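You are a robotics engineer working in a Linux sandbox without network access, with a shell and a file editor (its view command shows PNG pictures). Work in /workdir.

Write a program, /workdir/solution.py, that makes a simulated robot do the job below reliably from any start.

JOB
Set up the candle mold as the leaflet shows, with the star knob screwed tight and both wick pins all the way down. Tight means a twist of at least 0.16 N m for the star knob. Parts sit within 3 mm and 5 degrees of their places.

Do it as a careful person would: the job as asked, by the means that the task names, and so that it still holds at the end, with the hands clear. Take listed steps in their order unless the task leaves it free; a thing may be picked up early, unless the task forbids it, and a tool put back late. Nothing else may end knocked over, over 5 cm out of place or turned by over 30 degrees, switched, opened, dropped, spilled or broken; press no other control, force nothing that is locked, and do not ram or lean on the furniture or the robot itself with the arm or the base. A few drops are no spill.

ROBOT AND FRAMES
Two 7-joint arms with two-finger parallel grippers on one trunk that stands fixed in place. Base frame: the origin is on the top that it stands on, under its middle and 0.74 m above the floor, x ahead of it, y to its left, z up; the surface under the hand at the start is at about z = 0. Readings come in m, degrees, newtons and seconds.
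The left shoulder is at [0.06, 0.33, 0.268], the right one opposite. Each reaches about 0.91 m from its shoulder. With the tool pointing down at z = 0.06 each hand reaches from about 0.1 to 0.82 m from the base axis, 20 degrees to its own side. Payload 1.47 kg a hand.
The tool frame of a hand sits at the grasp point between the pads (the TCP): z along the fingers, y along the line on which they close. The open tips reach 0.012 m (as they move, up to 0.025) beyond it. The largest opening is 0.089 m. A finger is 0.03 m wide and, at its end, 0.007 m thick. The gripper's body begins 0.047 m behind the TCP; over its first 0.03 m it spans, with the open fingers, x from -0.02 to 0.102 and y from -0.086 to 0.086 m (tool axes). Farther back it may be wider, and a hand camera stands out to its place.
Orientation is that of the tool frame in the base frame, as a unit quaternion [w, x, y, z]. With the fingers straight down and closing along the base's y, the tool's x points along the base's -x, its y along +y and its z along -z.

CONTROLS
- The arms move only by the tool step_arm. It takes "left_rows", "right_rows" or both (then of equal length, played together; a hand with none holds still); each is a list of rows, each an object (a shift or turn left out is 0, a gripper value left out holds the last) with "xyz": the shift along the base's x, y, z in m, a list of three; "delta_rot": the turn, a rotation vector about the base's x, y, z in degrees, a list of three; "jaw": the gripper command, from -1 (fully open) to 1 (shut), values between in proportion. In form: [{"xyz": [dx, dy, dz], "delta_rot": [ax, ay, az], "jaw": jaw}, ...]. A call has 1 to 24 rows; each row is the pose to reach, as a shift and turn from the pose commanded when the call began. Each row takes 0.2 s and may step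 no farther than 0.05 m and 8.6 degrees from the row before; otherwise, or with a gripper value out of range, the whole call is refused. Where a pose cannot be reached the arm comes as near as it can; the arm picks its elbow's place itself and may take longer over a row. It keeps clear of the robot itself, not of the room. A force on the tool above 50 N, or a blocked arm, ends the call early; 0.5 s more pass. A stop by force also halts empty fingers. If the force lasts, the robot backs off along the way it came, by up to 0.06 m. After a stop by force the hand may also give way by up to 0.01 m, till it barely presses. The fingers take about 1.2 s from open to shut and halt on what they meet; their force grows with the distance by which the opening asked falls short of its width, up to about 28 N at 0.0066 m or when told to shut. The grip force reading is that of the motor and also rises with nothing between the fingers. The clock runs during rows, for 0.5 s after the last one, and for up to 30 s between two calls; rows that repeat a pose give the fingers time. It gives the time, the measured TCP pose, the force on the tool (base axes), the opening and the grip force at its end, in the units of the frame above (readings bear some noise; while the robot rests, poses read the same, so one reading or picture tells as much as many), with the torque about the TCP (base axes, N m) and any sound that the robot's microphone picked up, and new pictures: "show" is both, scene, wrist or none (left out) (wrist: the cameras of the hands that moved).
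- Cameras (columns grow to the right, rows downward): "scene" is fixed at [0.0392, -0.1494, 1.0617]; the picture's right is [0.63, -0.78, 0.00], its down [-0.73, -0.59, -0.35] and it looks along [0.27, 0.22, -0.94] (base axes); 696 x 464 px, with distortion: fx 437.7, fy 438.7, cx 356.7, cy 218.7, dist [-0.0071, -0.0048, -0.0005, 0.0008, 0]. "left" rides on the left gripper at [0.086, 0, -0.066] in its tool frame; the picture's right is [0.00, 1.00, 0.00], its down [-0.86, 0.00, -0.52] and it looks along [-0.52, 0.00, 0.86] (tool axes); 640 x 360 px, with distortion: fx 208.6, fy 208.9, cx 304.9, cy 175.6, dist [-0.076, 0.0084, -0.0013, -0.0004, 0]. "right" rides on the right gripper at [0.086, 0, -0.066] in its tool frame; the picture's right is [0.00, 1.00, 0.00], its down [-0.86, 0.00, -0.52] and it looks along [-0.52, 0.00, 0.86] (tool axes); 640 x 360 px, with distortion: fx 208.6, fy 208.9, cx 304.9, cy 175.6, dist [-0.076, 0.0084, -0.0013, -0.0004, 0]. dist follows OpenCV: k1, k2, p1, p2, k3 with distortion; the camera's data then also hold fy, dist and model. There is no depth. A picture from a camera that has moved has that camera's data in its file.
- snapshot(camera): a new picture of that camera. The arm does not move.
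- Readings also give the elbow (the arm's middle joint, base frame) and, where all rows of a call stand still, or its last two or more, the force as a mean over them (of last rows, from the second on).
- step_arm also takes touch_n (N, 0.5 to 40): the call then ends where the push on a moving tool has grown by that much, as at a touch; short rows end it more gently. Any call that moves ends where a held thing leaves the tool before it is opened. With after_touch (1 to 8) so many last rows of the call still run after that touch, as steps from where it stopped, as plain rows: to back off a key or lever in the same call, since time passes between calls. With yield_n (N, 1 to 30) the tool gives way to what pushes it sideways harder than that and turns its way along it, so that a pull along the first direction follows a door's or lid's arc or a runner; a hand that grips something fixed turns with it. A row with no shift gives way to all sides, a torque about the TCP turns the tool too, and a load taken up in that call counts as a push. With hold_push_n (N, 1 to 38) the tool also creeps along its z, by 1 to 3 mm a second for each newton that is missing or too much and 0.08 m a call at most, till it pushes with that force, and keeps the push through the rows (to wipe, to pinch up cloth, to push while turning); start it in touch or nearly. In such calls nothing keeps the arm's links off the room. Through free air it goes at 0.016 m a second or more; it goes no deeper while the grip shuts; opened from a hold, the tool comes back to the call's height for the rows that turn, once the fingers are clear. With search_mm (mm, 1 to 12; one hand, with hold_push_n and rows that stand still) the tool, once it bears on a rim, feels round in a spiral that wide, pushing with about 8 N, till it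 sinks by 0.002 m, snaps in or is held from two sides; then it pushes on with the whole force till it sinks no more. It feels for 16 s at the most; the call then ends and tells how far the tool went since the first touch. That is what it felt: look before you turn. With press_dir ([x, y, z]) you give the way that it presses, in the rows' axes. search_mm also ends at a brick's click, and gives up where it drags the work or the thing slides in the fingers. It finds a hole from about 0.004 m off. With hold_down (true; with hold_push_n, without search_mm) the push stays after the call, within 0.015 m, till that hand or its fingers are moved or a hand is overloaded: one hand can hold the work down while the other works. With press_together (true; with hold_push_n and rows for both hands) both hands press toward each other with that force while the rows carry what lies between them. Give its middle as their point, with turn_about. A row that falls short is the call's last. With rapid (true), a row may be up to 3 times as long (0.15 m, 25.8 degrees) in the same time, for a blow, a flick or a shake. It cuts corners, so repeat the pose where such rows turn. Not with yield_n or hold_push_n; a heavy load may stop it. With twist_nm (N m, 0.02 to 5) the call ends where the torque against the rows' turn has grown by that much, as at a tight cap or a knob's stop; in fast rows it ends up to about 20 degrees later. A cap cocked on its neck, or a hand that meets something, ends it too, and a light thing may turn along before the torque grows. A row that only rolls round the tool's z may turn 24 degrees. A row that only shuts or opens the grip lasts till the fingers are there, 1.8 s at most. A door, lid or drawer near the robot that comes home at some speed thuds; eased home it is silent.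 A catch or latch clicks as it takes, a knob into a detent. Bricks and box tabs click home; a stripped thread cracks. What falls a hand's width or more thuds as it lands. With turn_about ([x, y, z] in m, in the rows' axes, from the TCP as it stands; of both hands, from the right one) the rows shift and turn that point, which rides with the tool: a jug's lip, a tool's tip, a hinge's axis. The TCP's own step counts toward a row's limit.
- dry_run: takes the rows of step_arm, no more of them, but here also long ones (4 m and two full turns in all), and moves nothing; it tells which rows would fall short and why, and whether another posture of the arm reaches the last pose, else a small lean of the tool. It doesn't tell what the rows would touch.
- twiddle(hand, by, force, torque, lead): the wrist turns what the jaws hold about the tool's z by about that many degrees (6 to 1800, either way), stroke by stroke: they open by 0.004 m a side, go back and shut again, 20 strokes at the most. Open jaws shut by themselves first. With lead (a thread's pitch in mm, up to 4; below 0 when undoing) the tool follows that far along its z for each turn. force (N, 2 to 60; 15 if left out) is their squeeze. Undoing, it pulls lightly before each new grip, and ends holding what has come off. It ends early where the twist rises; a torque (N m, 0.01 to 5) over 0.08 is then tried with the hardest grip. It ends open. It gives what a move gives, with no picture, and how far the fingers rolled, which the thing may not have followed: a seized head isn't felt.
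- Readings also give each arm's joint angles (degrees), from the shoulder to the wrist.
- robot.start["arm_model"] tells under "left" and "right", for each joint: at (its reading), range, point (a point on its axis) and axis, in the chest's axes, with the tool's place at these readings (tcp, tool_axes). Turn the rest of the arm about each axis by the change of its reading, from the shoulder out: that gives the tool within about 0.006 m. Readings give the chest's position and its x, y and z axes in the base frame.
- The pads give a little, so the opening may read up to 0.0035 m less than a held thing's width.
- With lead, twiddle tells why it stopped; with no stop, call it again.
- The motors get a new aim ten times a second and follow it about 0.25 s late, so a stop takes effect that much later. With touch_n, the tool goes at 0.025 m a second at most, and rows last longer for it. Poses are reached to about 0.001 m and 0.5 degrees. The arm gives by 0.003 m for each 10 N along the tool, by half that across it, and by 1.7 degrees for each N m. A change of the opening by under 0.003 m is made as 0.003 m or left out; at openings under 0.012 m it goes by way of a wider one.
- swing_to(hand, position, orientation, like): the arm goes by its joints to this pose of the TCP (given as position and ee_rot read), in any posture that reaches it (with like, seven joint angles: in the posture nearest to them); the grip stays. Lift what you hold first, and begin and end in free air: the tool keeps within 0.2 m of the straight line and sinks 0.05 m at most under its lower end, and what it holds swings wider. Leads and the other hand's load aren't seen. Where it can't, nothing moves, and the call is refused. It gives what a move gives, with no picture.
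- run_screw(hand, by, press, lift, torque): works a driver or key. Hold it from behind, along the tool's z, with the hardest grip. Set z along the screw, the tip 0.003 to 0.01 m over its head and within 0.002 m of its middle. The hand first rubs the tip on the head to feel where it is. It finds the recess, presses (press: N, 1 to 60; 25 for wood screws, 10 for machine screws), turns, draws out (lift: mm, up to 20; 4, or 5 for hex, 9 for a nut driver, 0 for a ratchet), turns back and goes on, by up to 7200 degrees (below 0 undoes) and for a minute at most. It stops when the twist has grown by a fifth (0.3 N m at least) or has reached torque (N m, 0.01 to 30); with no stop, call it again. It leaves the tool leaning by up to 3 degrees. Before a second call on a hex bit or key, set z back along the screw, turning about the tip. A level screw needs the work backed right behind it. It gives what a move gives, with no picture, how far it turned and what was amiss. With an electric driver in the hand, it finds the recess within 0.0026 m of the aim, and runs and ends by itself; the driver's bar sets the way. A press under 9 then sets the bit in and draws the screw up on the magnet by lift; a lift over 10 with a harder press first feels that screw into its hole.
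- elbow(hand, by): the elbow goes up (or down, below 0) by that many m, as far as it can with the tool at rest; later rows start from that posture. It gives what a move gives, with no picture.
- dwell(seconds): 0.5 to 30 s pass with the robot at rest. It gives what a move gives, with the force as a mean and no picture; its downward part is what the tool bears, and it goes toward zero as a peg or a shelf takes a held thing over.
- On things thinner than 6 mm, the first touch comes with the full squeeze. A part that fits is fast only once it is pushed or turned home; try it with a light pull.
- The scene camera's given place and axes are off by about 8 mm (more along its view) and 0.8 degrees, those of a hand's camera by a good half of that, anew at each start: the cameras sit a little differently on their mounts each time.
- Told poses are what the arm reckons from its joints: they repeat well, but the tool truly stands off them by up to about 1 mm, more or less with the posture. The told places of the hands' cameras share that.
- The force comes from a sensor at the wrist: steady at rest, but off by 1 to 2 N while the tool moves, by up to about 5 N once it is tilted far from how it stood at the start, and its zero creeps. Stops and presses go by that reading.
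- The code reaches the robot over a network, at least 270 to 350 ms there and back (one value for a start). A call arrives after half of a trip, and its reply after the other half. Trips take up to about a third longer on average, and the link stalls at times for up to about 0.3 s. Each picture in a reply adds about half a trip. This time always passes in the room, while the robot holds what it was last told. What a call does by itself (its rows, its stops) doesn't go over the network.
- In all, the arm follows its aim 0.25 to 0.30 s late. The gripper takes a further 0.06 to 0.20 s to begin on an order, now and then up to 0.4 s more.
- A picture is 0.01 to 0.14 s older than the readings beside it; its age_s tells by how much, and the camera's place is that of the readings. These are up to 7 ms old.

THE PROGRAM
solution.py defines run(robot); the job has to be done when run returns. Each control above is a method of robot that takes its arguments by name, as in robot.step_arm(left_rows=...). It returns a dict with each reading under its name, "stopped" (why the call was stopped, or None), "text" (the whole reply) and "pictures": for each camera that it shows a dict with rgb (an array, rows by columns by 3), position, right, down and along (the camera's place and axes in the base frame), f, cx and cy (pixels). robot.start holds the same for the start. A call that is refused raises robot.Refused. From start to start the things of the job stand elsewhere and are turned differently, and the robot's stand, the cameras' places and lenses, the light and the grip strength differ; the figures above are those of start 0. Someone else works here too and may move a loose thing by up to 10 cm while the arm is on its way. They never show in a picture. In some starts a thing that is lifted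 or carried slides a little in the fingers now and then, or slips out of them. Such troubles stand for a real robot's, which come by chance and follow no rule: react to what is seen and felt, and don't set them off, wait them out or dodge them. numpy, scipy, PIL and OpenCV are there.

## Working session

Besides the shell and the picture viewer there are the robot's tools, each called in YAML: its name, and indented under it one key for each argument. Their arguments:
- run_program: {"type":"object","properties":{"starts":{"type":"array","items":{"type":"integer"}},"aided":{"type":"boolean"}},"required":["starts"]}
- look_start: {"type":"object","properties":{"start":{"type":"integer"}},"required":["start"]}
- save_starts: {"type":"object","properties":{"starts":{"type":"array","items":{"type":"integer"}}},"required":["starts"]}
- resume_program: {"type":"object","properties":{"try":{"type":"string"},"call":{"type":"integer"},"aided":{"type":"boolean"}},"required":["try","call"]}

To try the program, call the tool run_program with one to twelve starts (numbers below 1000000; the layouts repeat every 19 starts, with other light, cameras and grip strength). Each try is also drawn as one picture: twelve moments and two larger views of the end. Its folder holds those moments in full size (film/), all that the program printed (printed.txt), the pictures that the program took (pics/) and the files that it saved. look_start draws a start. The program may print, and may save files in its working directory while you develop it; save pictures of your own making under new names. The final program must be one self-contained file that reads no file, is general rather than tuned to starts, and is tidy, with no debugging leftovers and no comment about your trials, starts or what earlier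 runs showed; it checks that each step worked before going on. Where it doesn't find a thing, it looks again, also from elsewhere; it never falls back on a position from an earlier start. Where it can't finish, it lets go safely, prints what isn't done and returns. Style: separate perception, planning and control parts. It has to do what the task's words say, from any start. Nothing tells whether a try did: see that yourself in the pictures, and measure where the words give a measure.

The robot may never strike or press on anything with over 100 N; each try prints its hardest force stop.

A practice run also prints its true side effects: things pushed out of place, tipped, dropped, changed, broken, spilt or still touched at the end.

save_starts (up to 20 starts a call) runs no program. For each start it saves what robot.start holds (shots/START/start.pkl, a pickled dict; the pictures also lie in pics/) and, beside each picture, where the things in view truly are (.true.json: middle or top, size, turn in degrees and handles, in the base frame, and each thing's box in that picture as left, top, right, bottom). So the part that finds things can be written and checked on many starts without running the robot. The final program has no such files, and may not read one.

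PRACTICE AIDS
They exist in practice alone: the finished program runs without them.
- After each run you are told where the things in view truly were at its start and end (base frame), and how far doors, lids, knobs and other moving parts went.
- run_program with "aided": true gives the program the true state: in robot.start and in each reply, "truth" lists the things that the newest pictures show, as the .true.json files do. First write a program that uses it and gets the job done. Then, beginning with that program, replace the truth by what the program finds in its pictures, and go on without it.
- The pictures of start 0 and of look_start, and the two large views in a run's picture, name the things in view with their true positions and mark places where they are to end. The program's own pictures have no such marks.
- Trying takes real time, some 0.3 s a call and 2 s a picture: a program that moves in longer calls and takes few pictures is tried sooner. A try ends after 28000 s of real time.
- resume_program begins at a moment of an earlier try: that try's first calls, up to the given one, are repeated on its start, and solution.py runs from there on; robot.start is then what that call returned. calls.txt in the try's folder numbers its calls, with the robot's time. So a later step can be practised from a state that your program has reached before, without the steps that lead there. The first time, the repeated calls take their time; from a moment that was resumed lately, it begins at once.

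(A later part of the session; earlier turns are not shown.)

View /workdir/pics/sheet0.png

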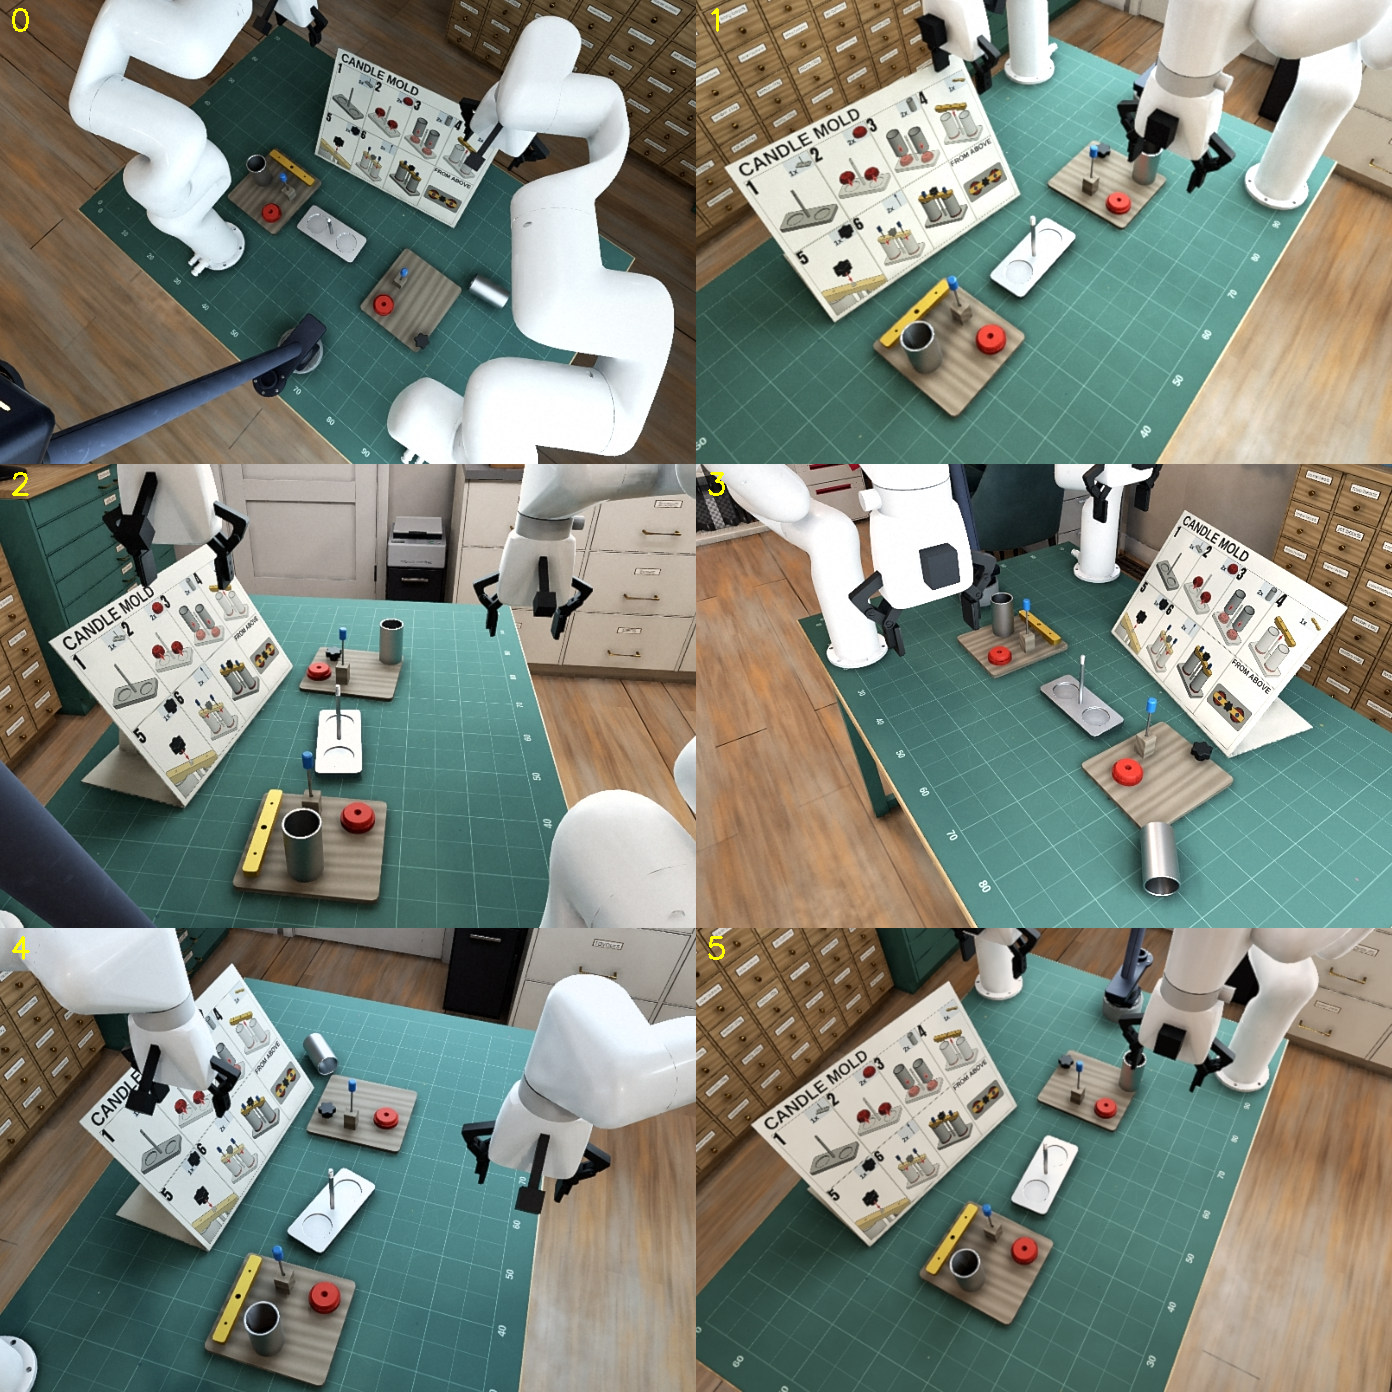

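View /workdir/pics/sheet1.png

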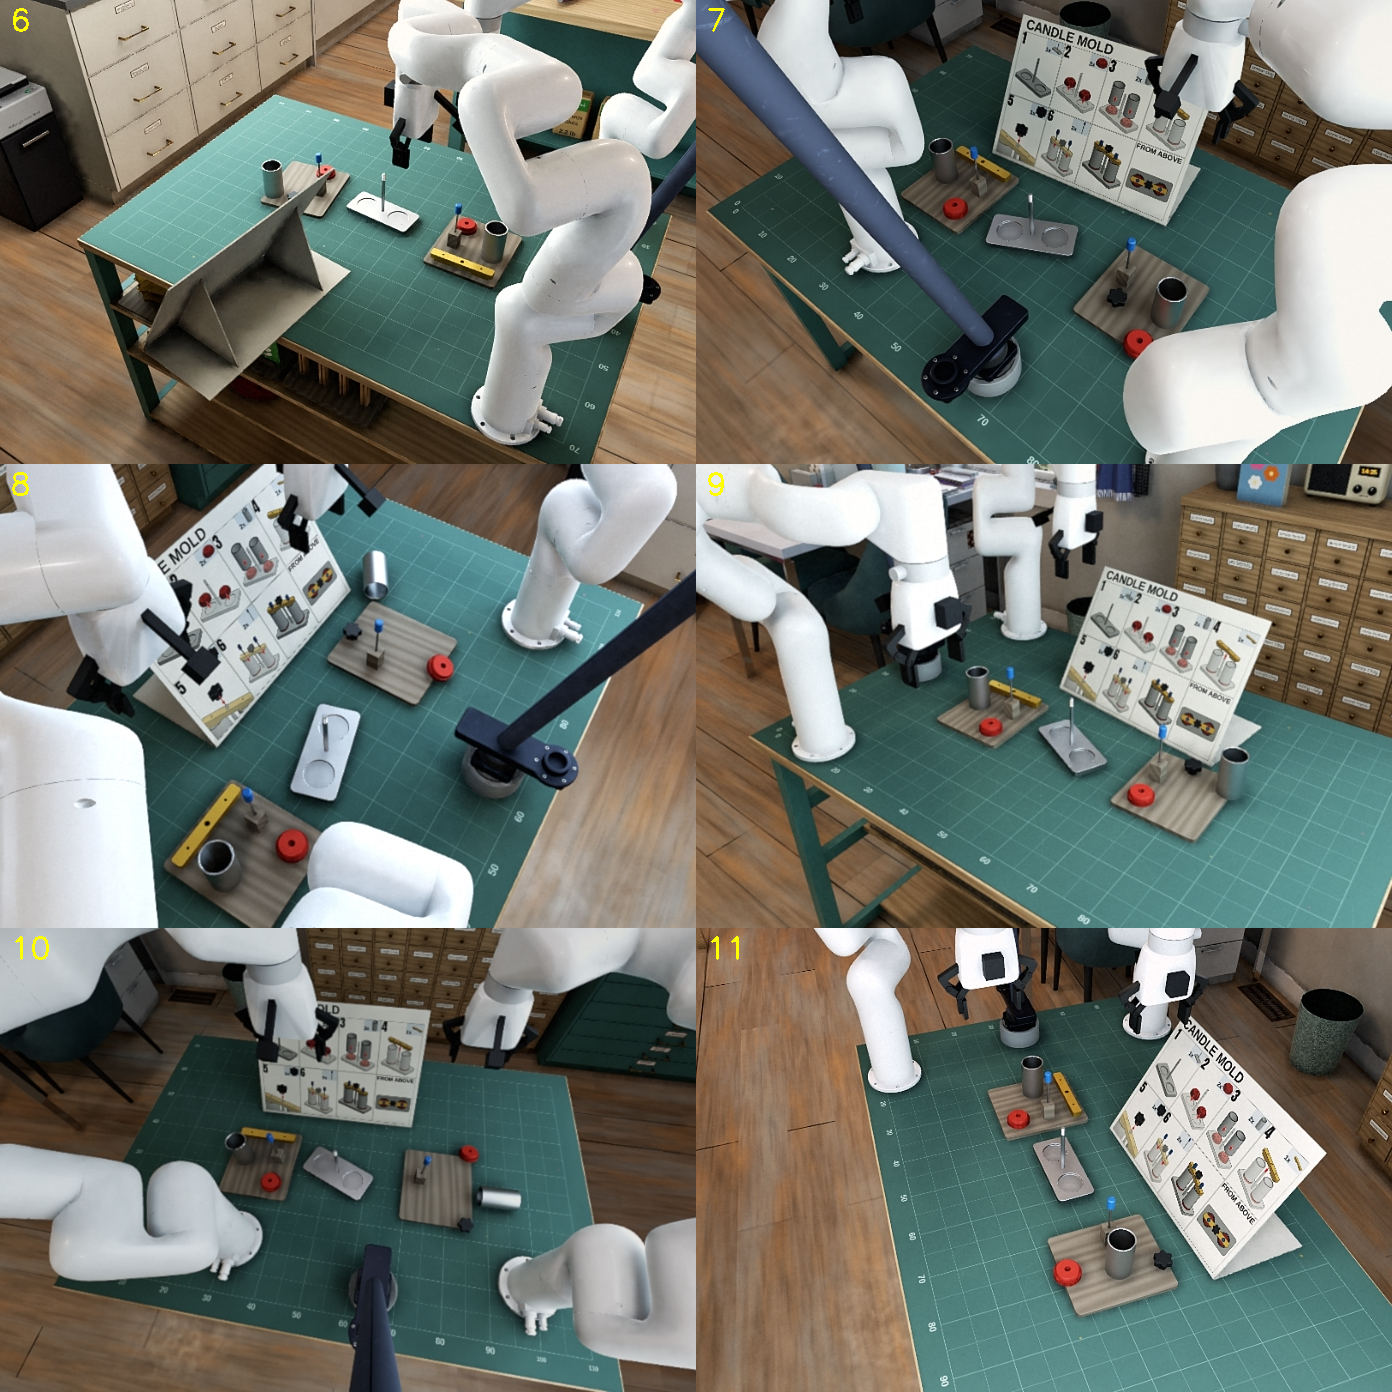

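View /workdir/pics/sheet2.png

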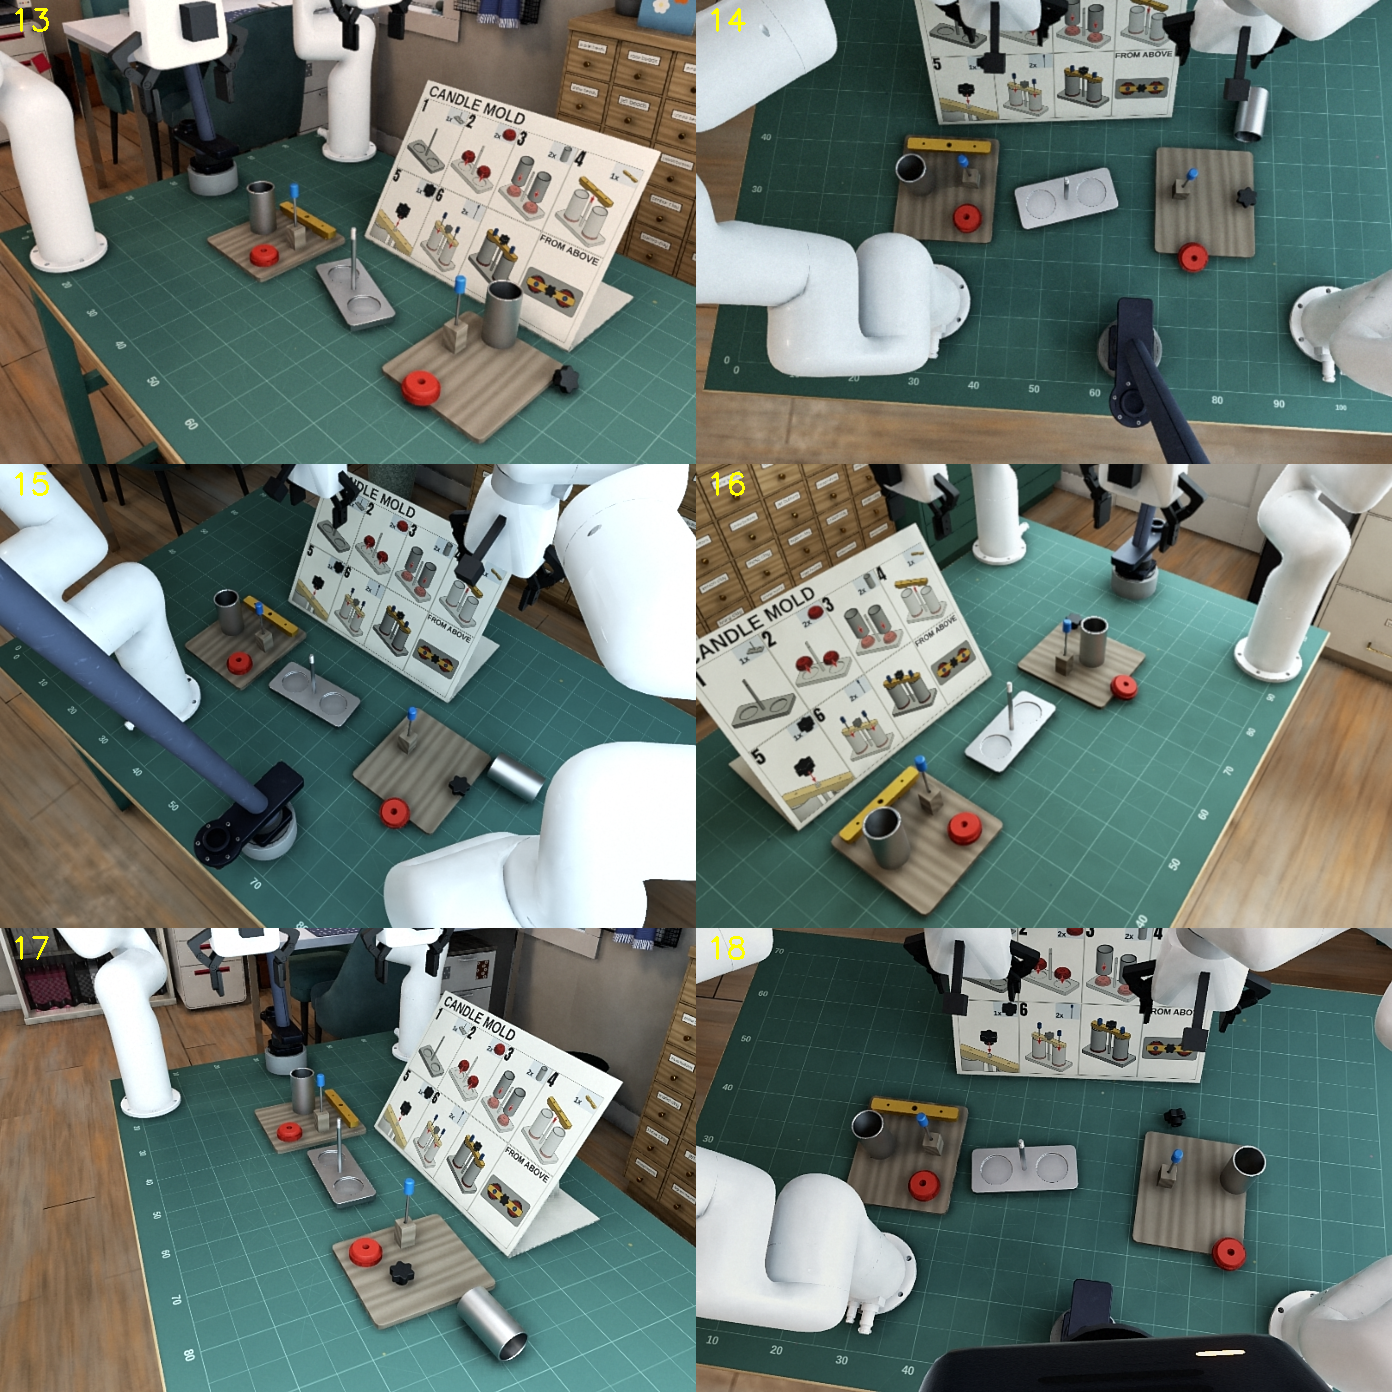

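```bash
cd /workdir; python3 -c "
import json,pickle
for i in range(19):
    try: t=json.load(open(f'shots/{i}/pics/000_scene.true.json'))
    except: continue
    s=pickle.load(open(f'shots/{i}/start.pkl','rb'))
    print('---',i,s['left_position'],s['right_position'],s['chest position'],s['pictures']['scene']['position'])
    for x in t['things']: print('  ',x['name'][:14].ljust(14),x['centre'],x['size'],x['yaw'],x['tilt'])
"
```

```text
--- 0 [0.5164, 0.4129, 0.304] [0.5019, -0.0833, 0.3482] [0.0001, -0.0, 0.2681] [ 0.0392 -0.1494  1.0617]
   mold base      [0.261, 0.128, 0.062] [0.17, 0.076, 0.124] -85.0 0
   mold seal      [0.205, 0.283, 0.018] [0.05, 0.05, 0.018] -90.0 0
   mold tube      [0.265, 0.37, 0.052] [0.049, 0.049, 0.085] -90.0 0
   wick pin       [0.273, 0.281, 0.07] [0.014, 0.014, 0.118] -90.0 1
   mold seal      [0.201, -0.083, 0.018] [0.05, 0.05, 0.018] -90.0 0
   mold tube      [0.382, -0.258, 0.025] [0.049, 0.049, 0.085] 7.0 90
   wick pin       [0.269, -0.081, 0.07] [0.014, 0.014, 0.118] -90.0 1
   mold yoke      [0.332, 0.325, 0.018] [0.146, 0.02, 0.018] -90.0 0
   star knob      [0.19, -0.202, 0.021] [0.036, 0.032, 0.023] 169.0 0
   candle mold le [0.532, 0.119, 0.133] [0.42, 0.193, 0.265] -82.0 0
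   yoke board     [0.26, 0.325, 0.025] [0.17, 0.19, 0.049] -90.0 0
   star knob boar [0.257, -0.125, 0.025] [0.17, 0.19, 0.049] -90.0 0
--- 1 [0.4111, 0.2134, 0.2719] [0.4339, -0.1607, 0.2763] [-0.0001, -0.0001, 0.2681] [0.9359 0.4092 0.8125]
   mold base      [0.509, 0.045, 0.062] [0.17, 0.076, 0.124] -179.0 0
   mold seal      [0.683, 0.095, 0.018] [0.05, 0.05, 0.018] 180.0 0
   mold tube      [0.77, 0.035, 0.052] [0.049, 0.049, 0.085] 180.0 0
   wick pin       [0.681, 0.027, 0.07] [0.014, 0.014, 0.118] 180.0 1
   mold seal      [0.31, 0.101, 0.018] [0.05, 0.05, 0.018] 179.0 0
   mold tube      [0.211, 0.101, 0.052] [0.049, 0.049, 0.085] 158.0 0
   wick pin       [0.311, 0.033, 0.07] [0.014, 0.014, 0.118] 179.0 1
   mold yoke      [0.725, -0.032, 0.018] [0.146, 0.02, 0.018] 180.0 0
   star knob      [0.213, -0.003, 0.021] [0.036, 0.032, 0.023] -21.0 0
   candle mold le [0.596, -0.202, 0.133] [0.42, 0.193, 0.265] 171.0 0
   star knob boar [0.267, 0.047, 0.025] [0.17, 0.19, 0.049] 179.0 0
   yoke board     [0.725, 0.04, 0.025] [0.17, 0.19, 0.049] 180.0 0
--- 2 [0.3725, 0.1222, 0.3552] [0.5496, -0.3306, 0.2162] [-0.0001, -0.0001, 0.268] [-0.2094 -0.1534  0.6034]
   mold base      [0.493, -0.043, 0.062] [0.17, 0.076, 0.124] 7.0 0
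   mold seal      [0.317, -0.095, 0.018] [0.05, 0.05, 0.018] 0.0 0
   mold tube      [0.23, -0.035, 0.052] [0.049, 0.049, 0.085] 0.0 0
   wick pin       [0.319, -0.027, 0.07] [0.014, 0.014, 0.118] 0.0 1
   mold seal      [0.7, 0.029, 0.018] [0.05, 0.05, 0.018] 94.0 0
   mold tube      [0.778, -0.114, 0.052] [0.049, 0.049, 0.085] -131.0 0
   wick pin       [0.681, -0.025, 0.07] [0.014, 0.014, 0.118] -5.0 1
   mold yoke      [0.275, 0.032, 0.018] [0.146, 0.02, 0.018] 0.0 0
   star knob      [0.764, 0.008, 0.021] [0.036, 0.032, 0.023] 58.0 0
   candle mold le [0.544, 0.224, 0.133] [0.42, 0.193, 0.265] -11.0 0
   yoke board     [0.275, -0.04, 0.025] [0.17, 0.19, 0.049] 0.0 0
   star knob boar [0.724, -0.04, 0.025] [0.17, 0.19, 0.049] -5.0 0
--- 3 [0.3755, 0.1111, 0.3213] [0.5494, -0.3302, 0.3215] [0.0001, 0.0, 0.2681] [ 1.0667 -0.5228  0.6764]
   mold base      [0.48, -0.043, 0.062] [0.17, 0.076, 0.124] 2.0 0
   mold seal      [0.267, -0.095, 0.018] [0.05, 0.05, 0.018] 0.0 0
   mold tube      [0.18, -0.035, 0.052] [0.049, 0.049, 0.085] 0.0 0
   wick pin       [0.269, -0.027, 0.07] [0.014, 0.014, 0.118] 0.0 1
   mold seal      [0.662, -0.084, 0.018] [0.05, 0.05, 0.018] 120.0 0
   mold tube      [0.811, -0.157, 0.024] [0.049, 0.049, 0.085] -129.0 90
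   wick pin       [0.64, -0.028, 0.07] [0.014, 0.014, 0.118] 0.0 1
   mold yoke      [0.225, 0.032, 0.018] [0.146, 0.02, 0.018] 0.0 0
   star knob      [0.702, 0.044, 0.021] [0.036, 0.032, 0.023] -121.0 0
   candle mold le [0.539, 0.223, 0.133] [0.42, 0.193, 0.265] -11.0 0
   yoke board     [0.225, -0.04, 0.025] [0.17, 0.19, 0.049] 0.0 0
   star knob boar [0.684, -0.039, 0.025] [0.17, 0.19, 0.049] 0.0 0
--- 4 [0.4416, 0.1385, 0.2693] [0.4338, -0.3308, 0.2694] [-0.0, -0.0001, 0.2681] [-0.0351 -0.2504  0.8497]
   mold base      [0.48, -0.054, 0.062] [0.17, 0.076, 0.124] -18.0 0
   mold seal      [0.317, -0.095, 0.018] [0.05, 0.05, 0.018] 0.0 0
   mold tube      [0.23, -0.035, 0.052] [0.049, 0.049, 0.085] 0.0 0
   wick pin       [0.319, -0.027, 0.07] [0.014, 0.014, 0.118] 0.0 1
   mold seal      [0.712, -0.091, 0.018] [0.05, 0.05, 0.018] 142.0 0
   mold tube      [0.846, 0.093, 0.025] [0.049, 0.049, 0.085] -48.0 90
   wick pin       [0.681, -0.029, 0.07] [0.014, 0.014, 0.118] 0.0 1
   mold yoke      [0.275, 0.032, 0.018] [0.146, 0.02, 0.018] 0.0 0
   star knob      [0.691, 0.026, 0.021] [0.036, 0.032, 0.023] -131.0 0
   candle mold le [0.562, 0.195, 0.133] [0.42, 0.193, 0.265] -5.0 0
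   yoke board     [0.275, -0.04, 0.025] [0.17, 0.19, 0.049] 0.0 0
   star knob boar [0.725, -0.04, 0.025] [0.17, 0.19, 0.049] 0.0 0
--- 5 [0.4132, 0.2092, 0.2981] [0.3732, -0.1191, 0.3567] [-0.0001, 0.0001, 0.2682] [0.9419 0.2823 0.867 ]
   mold base      [0.52, 0.053, 0.062] [0.17, 0.076, 0.124] -177.0 0
   mold seal      [0.683, 0.095, 0.018] [0.05, 0.05, 0.018] 180.0 0
   mold tube      [0.77, 0.035, 0.052] [0.049, 0.049, 0.085] 180.0 0
   wick pin       [0.681, 0.027, 0.07] [0.014, 0.014, 0.118] 180.0 1
   mold seal      [0.317, 0.095, 0.018] [0.05, 0.05, 0.018] 180.0 0
   mold tube      [0.224, 0.114, 0.052] [0.049, 0.049, 0.085] 38.0 0
   wick pin       [0.319, 0.027, 0.07] [0.014, 0.014, 0.118] 180.0 1
   mold yoke      [0.725, -0.032, 0.018] [0.146, 0.02, 0.018] 180.0 0
   star knob      [0.243, -0.039, 0.021] [0.036, 0.032, 0.023] -128.0 0
   candle mold le [0.581, -0.221, 0.133] [0.42, 0.193, 0.265] 169.0 0
   star knob boar [0.275, 0.04, 0.025] [0.17, 0.19, 0.049] 180.0 0
--- 6 [0.3733, 0.1182, 0.3424] [0.3624, -0.1479, 0.3341] [0.0002, 0.0001, 0.2681] [-0.0417  1.0412  1.0098]
   mold base      [0.517, -0.05, 0.062] [0.17, 0.076, 0.124] -5.0 0
   mold seal      [0.317, -0.095, 0.018] [0.05, 0.05, 0.018] 0.0 0
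   mold tube      [0.23, -0.035, 0.052] [0.049, 0.049, 0.085] 0.0 0
   wick pin       [0.319, -0.027, 0.07] [0.014, 0.014, 0.118] 0.0 1
   mold seal      [0.719, -0.111, 0.018] [0.05, 0.05, 0.018] -151.0 0
   mold tube      [0.792, 0.02, 0.052] [0.049, 0.049, 0.085] 162.0 0
   wick pin       [0.69, -0.036, 0.07] [0.014, 0.014, 0.118] 9.0 1
   mold yoke      [0.275, 0.032, 0.018] [0.146, 0.02, 0.018] 0.0 0
   star knob      [0.725, 0.026, 0.021] [0.036, 0.032, 0.023] 9.0 0
   yoke board     [0.275, -0.04, 0.025] [0.17, 0.19, 0.049] 0.0 0
   candle mold le [0.606, 0.357, 0.133] [0.42, 0.193, 0.265] 83.0 0
--- 7 [0.2983, 0.6516, 0.2838] [0.3811, -0.0907, 0.3121] [0.0001, 0.0002, 0.2682] [-0.2454 -0.3251  0.8268]
   mold base      [0.25, 0.12, 0.062] [0.17, 0.076, 0.124] -63.0 0
   mold seal      [0.205, 0.283, 0.018] [0.05, 0.05, 0.018] -90.0 0
   mold tube      [0.265, 0.37, 0.052] [0.049, 0.049, 0.085] -90.0 0
   wick pin       [0.273, 0.281, 0.07] [0.014, 0.014, 0.118] -90.0 1
   mold seal      [0.177, -0.169, 0.018] [0.05, 0.05, 0.018] -154.0 0
   mold tube      [0.252, -0.175, 0.052] [0.049, 0.049, 0.085] 81.0 0
   wick pin       [0.271, -0.081, 0.07] [0.014, 0.014, 0.118] -90.0 1
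   mold yoke      [0.332, 0.325, 0.018] [0.146, 0.02, 0.018] -90.0 0
   star knob      [0.224, -0.094, 0.021] [0.036, 0.032, 0.023] -164.0 0
   star knob boar [0.26, -0.125, 0.025] [0.17, 0.19, 0.049] -90.0 0
   candle mold le [0.505, 0.151, 0.133] [0.42, 0.193, 0.265] -83.0 0
   yoke board     [0.26, 0.325, 0.025] [0.17, 0.19, 0.049] -90.0 0
--- 8 [0.3618, 0.2891, 0.3616] [0.3839, -0.0763, 0.2905] [0.0001, -0.0001, 0.268] [-0.0327  0.5185  0.9362]
   mold base      [0.25, 0.118, 0.062] [0.17, 0.076, 0.124] -73.0 0
   mold seal      [0.205, 0.283, 0.018] [0.05, 0.05, 0.018] -90.0 0
   mold tube      [0.265, 0.37, 0.052] [0.049, 0.049, 0.085] -90.0 0
   wick pin       [0.273, 0.281, 0.07] [0.014, 0.014, 0.118] -90.0 1
   mold seal      [0.163, -0.13, 0.018] [0.05, 0.05, 0.018] 144.0 24
   mold tube      [0.377, -0.259, 0.024] [0.049, 0.049, 0.085] -147.0 90
   wick pin       [0.271, -0.081, 0.07] [0.014, 0.014, 0.118] -90.0 1
   mold yoke      [0.332, 0.325, 0.018] [0.146, 0.02, 0.018] -90.0 0
   star knob      [0.34, -0.111, 0.021] [0.036, 0.032, 0.023] -33.0 0
   candle mold le [0.505, -0.004, 0.133] [0.42, 0.193, 0.265] -91.0 0
   star knob boar [0.26, -0.125, 0.025] [0.17, 0.19, 0.049] -90.0 0
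   yoke board     [0.26, 0.325, 0.025] [0.17, 0.19, 0.049] -90.0 0
--- 9 [0.3626, 0.1485, 0.3118] [0.4337, -0.3297, 0.3129] [0.0001, 0.0001, 0.268] [ 1.1045 -0.9066  0.7982]
   mold base      [0.488, -0.04, 0.062] [0.17, 0.076, 0.124] -27.0 0
   mold seal      [0.317, -0.095, 0.018] [0.05, 0.05, 0.018] 0.0 0
   mold tube      [0.23, -0.035, 0.052] [0.049, 0.049, 0.085] 0.0 0
   wick pin       [0.319, -0.027, 0.07] [0.014, 0.014, 0.118] 0.0 1
   mold seal      [0.683, -0.095, 0.018] [0.05, 0.05, 0.018] 0.0 0
   mold tube      [0.805, 0.018, 0.052] [0.049, 0.049, 0.085] -86.0 0
   wick pin       [0.681, -0.027, 0.07] [0.014, 0.014, 0.118] 0.0 1
   mold yoke      [0.275, 0.032, 0.018] [0.146, 0.02, 0.018] 0.0 0
   star knob      [0.725, 0.028, 0.021] [0.036, 0.032, 0.023] 0.0 0
   candle mold le [0.549, 0.199, 0.133] [0.42, 0.193, 0.265] -9.0 0
   yoke board     [0.275, -0.04, 0.025] [0.17, 0.19, 0.049] 0.0 0
--- 10 [0.3366, 0.1999, 0.3438] [0.4393, -0.1466, 0.2767] [-0.0001, 0.0001, 0.268] [-0.0894  0.0108  0.7819]
   mold base      [0.26, 0.125, 0.062] [0.17, 0.076, 0.124] -113.0 0
   mold seal      [0.205, 0.283, 0.018] [0.05, 0.05, 0.018] -90.0 0
   mold tube      [0.265, 0.37, 0.052] [0.049, 0.049, 0.085] -90.0 0
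   wick pin       [0.273, 0.281, 0.07] [0.014, 0.014, 0.118] -90.0 1
   mold seal      [0.363, -0.201, 0.016] [0.05, 0.05, 0.018] 103.0 17
   mold tube      [0.246, -0.267, 0.024] [0.049, 0.049, 0.085] -179.0 90
   wick pin       [0.271, -0.081, 0.07] [0.014, 0.014, 0.118] -90.0 1
   mold yoke      [0.332, 0.325, 0.018] [0.146, 0.02, 0.018] -90.0 0
   star knob      [0.169, -0.191, 0.021] [0.036, 0.032, 0.023] 149.0 0
   candle mold le [0.518, 0.163, 0.133] [0.42, 0.193, 0.265] -89.0 0
   star knob boar [0.26, -0.125, 0.025] [0.17, 0.19, 0.049] -90.0 0
   yoke board     [0.26, 0.325, 0.025] [0.17, 0.19, 0.049] -90.0 0
--- 11 [0.4364, 0.1541, 0.2963] [0.3627, -0.1459, 0.3448] [-0.0002, 0.0, 0.268] [ 1.331  -0.3454  0.976 ]
   mold base      [0.482, -0.049, 0.062] [0.17, 0.076, 0.124] 1.0 0
   mold seal      [0.317, -0.095, 0.018] [0.05, 0.05, 0.018] 0.0 0
   mold tube      [0.23, -0.035, 0.052] [0.049, 0.049, 0.085] 0.0 0
   wick pin       [0.319, -0.027, 0.07] [0.014, 0.014, 0.118] 0.0 1
   mold seal      [0.727, -0.124, 0.018] [0.05, 0.05, 0.018] 59.0 0
   mold tube      [0.743, -0.033, 0.052] [0.049, 0.049, 0.085] 50.0 0
   wick pin       [0.681, -0.029, 0.07] [0.014, 0.014, 0.118] 0.0 1
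   mold yoke      [0.275, 0.032, 0.018] [0.146, 0.02, 0.018] 0.0 0
   star knob      [0.762, 0.043, 0.021] [0.036, 0.032, 0.023] 101.0 0
   candle mold le [0.599, 0.2, 0.133] [0.42, 0.193, 0.265] 4.0 0
   yoke board     [0.275, -0.04, 0.025] [0.17, 0.19, 0.049] 0.0 0
--- 13 [0.3798, 0.0946, 0.3671] [0.4232, -0.252, 0.3563] [0.0, 0.0002, 0.2681] [ 1.0981 -0.6051  0.6125]
   mold base      [0.487, -0.044, 0.062] [0.17, 0.076, 0.124] -22.0 0
   mold seal      [0.317, -0.095, 0.018] [0.05, 0.05, 0.018] 0.0 0
   mold tube      [0.23, -0.035, 0.052] [0.049, 0.049, 0.085] 0.0 0
   wick pin       [0.319, -0.027, 0.07] [0.014, 0.014, 0.118] 0.0 1
   mold seal      [0.708, -0.127, 0.018] [0.05, 0.05, 0.018] 100.0 0
   mold tube      [0.711, 0.034, 0.052] [0.049, 0.049, 0.085] 6.0 0
   wick pin       [0.681, -0.029, 0.07] [0.014, 0.014, 0.118] 0.0 1
   mold yoke      [0.275, 0.032, 0.018] [0.146, 0.02, 0.018] 0.0 0
   star knob      [0.822, 0.026, 0.014] [0.036, 0.032, 0.023] 127.0 54
   candle mold le [0.581, 0.185, 0.133] [0.42, 0.193, 0.265] 0.0 0
   yoke board     [0.275, -0.04, 0.025] [0.17, 0.19, 0.049] 0.0 0
--- 14 [0.4126, 0.2099, 0.2749] [0.3832, -0.0813, 0.2955] [0.0001, 0.0001, 0.268] [-0.0512  0.1058  1.0527]
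   mold base      [0.251, 0.115, 0.062] [0.17, 0.076, 0.124] -73.0 0
   mold seal      [0.205, 0.283, 0.018] [0.05, 0.05, 0.018] -90.0 0
   mold tube      [0.265, 0.37, 0.052] [0.049, 0.049, 0.085] -90.0 0
   wick pin       [0.273, 0.281, 0.07] [0.014, 0.014, 0.118] -90.0 1
   mold seal      [0.158, -0.104, 0.016] [0.05, 0.05, 0.018] -31.0 18
   mold tube      [0.418, -0.203, 0.024] [0.049, 0.049, 0.085] -100.0 90
   wick pin       [0.271, -0.081, 0.07] [0.014, 0.014, 0.118] -90.0 1
   mold yoke      [0.332, 0.325, 0.018] [0.146, 0.02, 0.018] -90.0 0
   star knob      [0.265, -0.193, 0.021] [0.036, 0.032, 0.023] -7.0 0
   candle mold le [0.492, 0.151, 0.133] [0.42, 0.193, 0.265] -85.0 0
   star knob boar [0.26, -0.125, 0.025] [0.17, 0.19, 0.049] -90.0 0
   yoke board     [0.26, 0.325, 0.025] [0.17, 0.19, 0.049] -90.0 0
--- 15 [0.3987, 0.235, 0.2961] [0.3725, -0.1205, 0.3601] [0.0001, -0.0001, 0.2678] [-0.2028 -0.3451  0.9013]
   mold base      [0.25, 0.124, 0.062] [0.17, 0.076, 0.124] -84.0 0
   mold seal      [0.205, 0.283, 0.018] [0.05, 0.05, 0.018] -90.0 0
   mold tube      [0.265, 0.37, 0.052] [0.049, 0.049, 0.085] -90.0 0
   wick pin       [0.273, 0.281, 0.07] [0.014, 0.014, 0.118] -90.0 1
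   mold seal      [0.156, -0.143, 0.016] [0.05, 0.05, 0.018] -137.0 17
   mold tube      [0.338, -0.263, 0.024] [0.049, 0.049, 0.085] 3.0 90
   wick pin       [0.271, -0.081, 0.07] [0.014, 0.014, 0.118] -90.0 1
   mold yoke      [0.332, 0.325, 0.018] [0.146, 0.02, 0.018] -90.0 0
   star knob      [0.261, -0.199, 0.021] [0.036, 0.032, 0.023] -120.0 0
   candle mold le [0.497, 0.131, 0.133] [0.42, 0.193, 0.265] -89.0 0
   yoke board     [0.26, 0.325, 0.025] [0.17, 0.19, 0.049] -90.0 0
   star knob boar [0.26, -0.125, 0.025] [0.17, 0.19, 0.049] -90.0 0
--- 16 [0.3597, 0.1527, 0.372] [0.4252, -0.1803, 0.3019] [0.0, -0.0002, 0.268] [0.9742 0.4412 0.7737]
   mold base      [0.492, 0.036, 0.062] [0.17, 0.076, 0.124] -178.0 0
   mold seal      [0.683, 0.095, 0.018] [0.05, 0.05, 0.018] 180.0 0
   mold tube      [0.77, 0.035, 0.052] [0.049, 0.049, 0.085] 180.0 0
   wick pin       [0.681, 0.027, 0.07] [0.014, 0.014, 0.118] 180.0 1
   mold seal      [0.297, 0.144, 0.015] [0.05, 0.05, 0.018] 101.0 17
   mold tube      [0.263, 0.054, 0.052] [0.049, 0.049, 0.085] 125.0 0
   wick pin       [0.319, 0.029, 0.07] [0.014, 0.014, 0.118] -180.0 1
   mold yoke      [0.725, -0.032, 0.018] [0.146, 0.02, 0.018] 180.0 0
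   star knob      [0.203, -0.026, 0.021] [0.036, 0.032, 0.023] -68.0 0
   candle mold le [0.606, -0.19, 0.133] [0.42, 0.193, 0.265] 176.0 0
   star knob boar [0.275, 0.04, 0.025] [0.17, 0.19, 0.049] 180.0 0
--- 17 [0.3729, 0.1207, 0.3235] [0.3598, -0.1542, 0.3366] [-0.0001, 0.0, 0.2682] [ 1.2581 -0.3645  0.6364]
   mold base      [0.475, -0.052, 0.062] [0.17, 0.076, 0.124] -2.0 0
   mold seal      [0.317, -0.095, 0.018] [0.05, 0.05, 0.018] 0.0 0
   mold tube      [0.23, -0.035, 0.052] [0.049, 0.049, 0.085] 0.0 0
   wick pin       [0.319, -0.027, 0.07] [0.014, 0.014, 0.118] 0.0 1
   mold seal      [0.683, -0.095, 0.018] [0.05, 0.05, 0.018] 0.0 0
   mold tube      [0.874, -0.002, 0.024] [0.049, 0.049, 0.085] -85.0 90
   wick pin       [0.681, -0.027, 0.07] [0.014, 0.014, 0.118] 0.0 1
   mold yoke      [0.275, 0.032, 0.018] [0.146, 0.02, 0.018] 0.0 0
   star knob      [0.75, -0.069, 0.021] [0.036, 0.032, 0.023] -73.0 0
   candle mold le [0.551, 0.185, 0.133] [0.42, 0.193, 0.265] 4.0 0
   yoke board     [0.275, -0.04, 0.025] [0.17, 0.19, 0.049] 0.0 0
--- 18 [0.4145, 0.2053, 0.2713] [0.3855, -0.0713, 0.2985] [0.0001, 0.0, 0.2679] [-0.1131  0.0334  0.9943]
   mold base      [0.256, 0.129, 0.062] [0.17, 0.076, 0.124] -80.0 0
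   mold seal      [0.205, 0.283, 0.018] [0.05, 0.05, 0.018] -90.0 0
   mold tube      [0.265, 0.37, 0.052] [0.049, 0.049, 0.085] -90.0 0
   wick pin       [0.273, 0.281, 0.07] [0.014, 0.014, 0.118] -90.0 1
   mold seal      [0.161, -0.202, 0.018] [0.05, 0.05, 0.018] -91.0 0
   mold tube      [0.285, -0.209, 0.052] [0.049, 0.049, 0.085] 106.0 0
   wick pin       [0.267, -0.098, 0.07] [0.014, 0.014, 0.118] -92.0 1
   mold yoke      [0.332, 0.325, 0.018] [0.146, 0.02, 0.018] -90.0 0
   star knob      [0.377, -0.106, 0.016] [0.036, 0.032, 0.023] 104.0 90
   candle mold le [0.532, 0.073, 0.133] [0.42, 0.193, 0.265] -85.0 0
   star knob boar [0.255, -0.142, 0.025] [0.17, 0.19, 0.049] -92.0 0
   yoke board     [0.26, 0.325, 0.025] [0.17, 0.19, 0.049] -90.0 0
```

```bash
cd /workdir; python3 -c "
import pickle,cv2,numpy as np
s=pickle.load(open('shots/16/start.pkl','rb'))
im=s['pictures']['scene']['rgb'][:,:,::-1]
cv2.imwrite('pics/z.png',cv2.resize(im[40:380,0:320],None,fx=3.5,fy=3.5,interpolation=cv2.INTER_CUBIC))
"
```

```text
(no output)
```

View /workdir/pics/z.png

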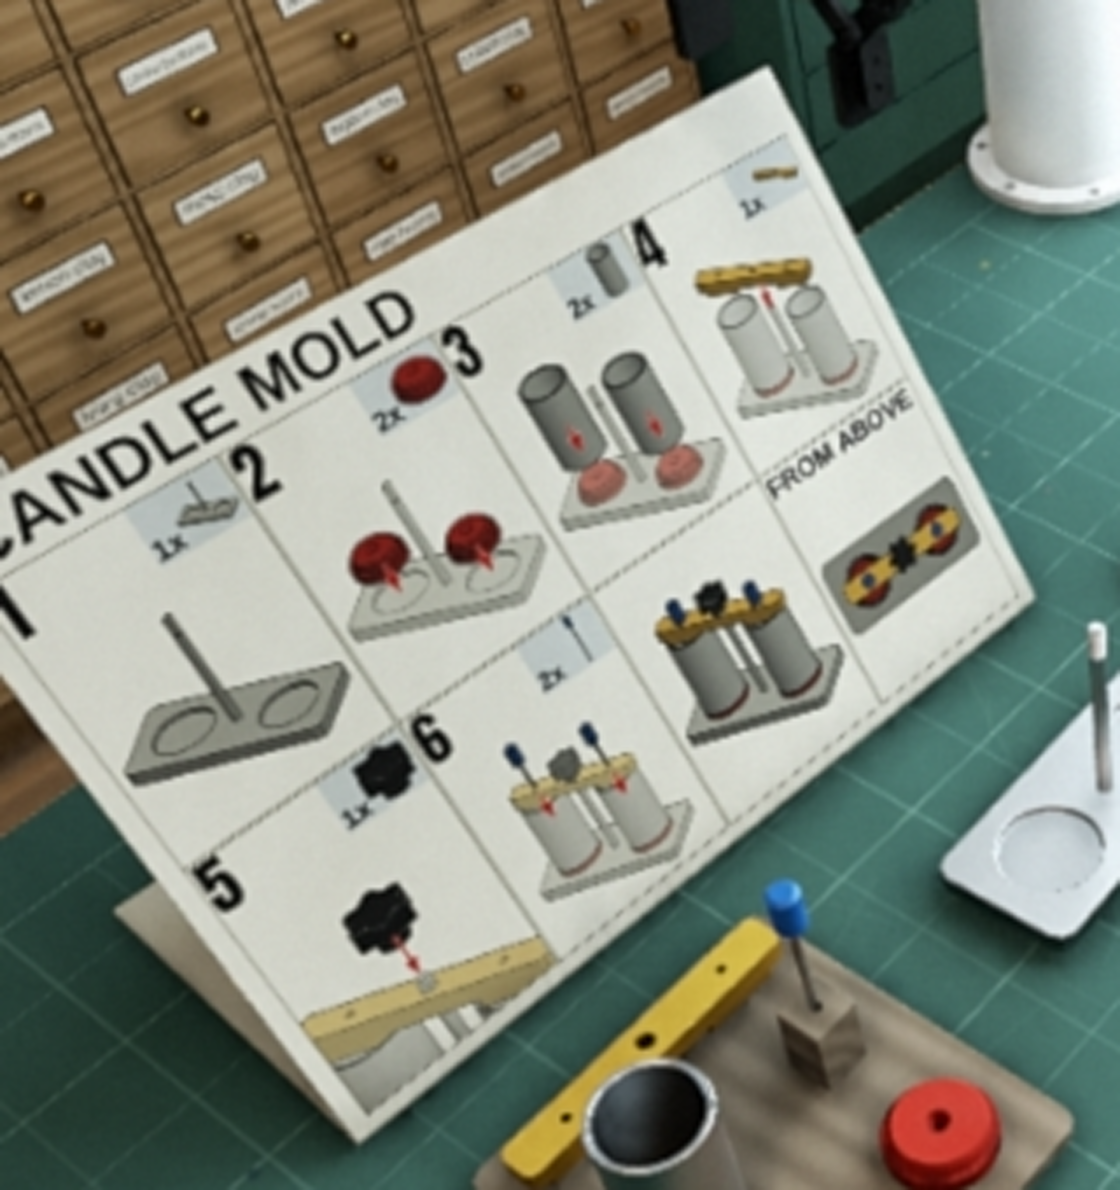

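look_start:
  start: 13

```text
time_s: 0.0
left_position: [0.3798, 0.0946, 0.3671]
left_ee_rot: [0.0, 0.0, 1.0, 0.0]
left_contact_force: [0.0, 0.0, 0.0]
left_ft_torque: [0.0, 0.0, 0.0]
left_opening: 0.089
left_grasp_force: 0.1
left_joint angles: [37.9, -15.2, -1.3, 109.9, -0.3, 85.4, -143.4]
left_elbow: [0.04, 0.347, 0.5649]
right_position: [0.4232, -0.252, 0.3563]
right_ee_rot: [0.0, 0.001, 1.0, 0.001]
right_contact_force: [0.0, 0.0, 0.0]
right_ft_torque: [0.0, 0.0, 0.0]
right_opening: 0.089
right_grasp_force: 0.1
right_joint angles: [90.3, -44.0, -51.1, 113.9, -32.9, 96.1, -135.3]
right_elbow: [0.102, -0.51, 0.5019]
chest position: [0.0, 0.0002, 0.2681]
chest axes: [[1.0, 0.0, 0.0], [0.0, 1.0, 0.0], [0.0, 0.0, 1.0]]
pictures: runs/002_start13/pics/000_scene.png, runs/002_start13/pics/000_right.png, runs/002_start13/pics/000_left.png
```

View /workdir/runs/002_start13/pics/000_scene.png

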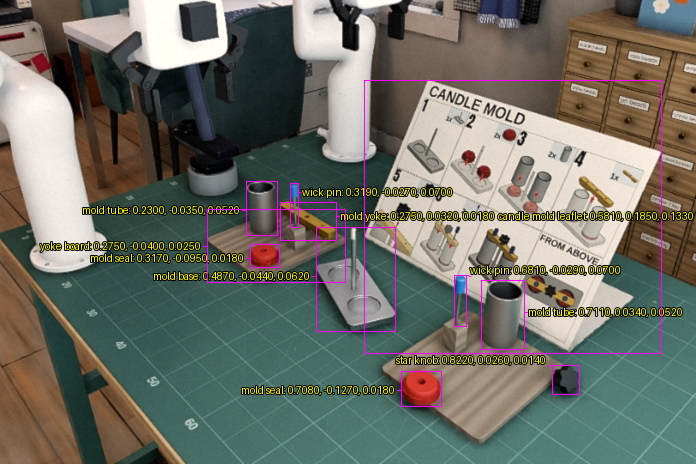

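save_starts:
  starts: [19,20,21,22,23,24,25,26,27,28,29,30,31,32,33,34,35,36,37,38]

```text
shots/19: start.pkl, pics/000_scene.true.json, pics/000_right.true.json, pics/000_left.true.json
shots/20: start.pkl, pics/000_scene.true.json, pics/000_right.true.json, pics/000_left.true.json
shots/21: start.pkl, pics/000_scene.true.json, pics/000_right.true.json, pics/000_left.true.json
shots/22: start.pkl, pics/000_scene.true.json, pics/000_right.true.json, pics/000_left.true.json
shots/23: start.pkl, pics/000_scene.true.json, pics/000_right.true.json, pics/000_left.true.json
shots/24: start.pkl, pics/000_scene.true.json, pics/000_right.true.json, pics/000_left.true.json
shots/25: start.pkl, pics/000_scene.true.json, pics/000_right.true.json, pics/000_left.true.json
shots/26: start.pkl, pics/000_scene.true.json, pics/000_right.true.json, pics/000_left.true.json
shots/27: start.pkl, pics/000_scene.true.json, pics/000_right.true.json, pics/000_left.true.json
shots/28: start.pkl, pics/000_scene.true.json, pics/000_right.true.json, pics/000_left.true.json
shots/29: start.pkl, pics/000_scene.true.json, pics/000_right.true.json, pics/000_left.true.json
shots/30: start.pkl, pics/000_scene.true.json, pics/000_right.true.json, pics/000_left.true.json
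start 31: the simulator could not run this start; take another
shots/32: start.pkl, pics/000_scene.true.json, pics/000_right.true.json, pics/000_left.true.json
shots/33: start.pkl, pics/000_scene.true.json, pics/000_right.true.json, pics/000_left.true.json
shots/34: start.pkl, pics/000_scene.true.json, pics/000_right.true.json, pics/000_left.true.json
shots/35: start.pkl, pics/000_scene.true.json, pics/000_right.true.json, pics/000_left.true.json
shots/36: start.pkl, pics/000_scene.true.json, pics/000_right.true.json, pics/000_left.true.json
shots/37: start.pkl, pics/000_scene.true.json, pics/000_right.true.json, pics/000_left.true.json
shots/38: start.pkl, pics/000_scene.true.json, pics/000_right.true.json, pics/000_left.true.json
```

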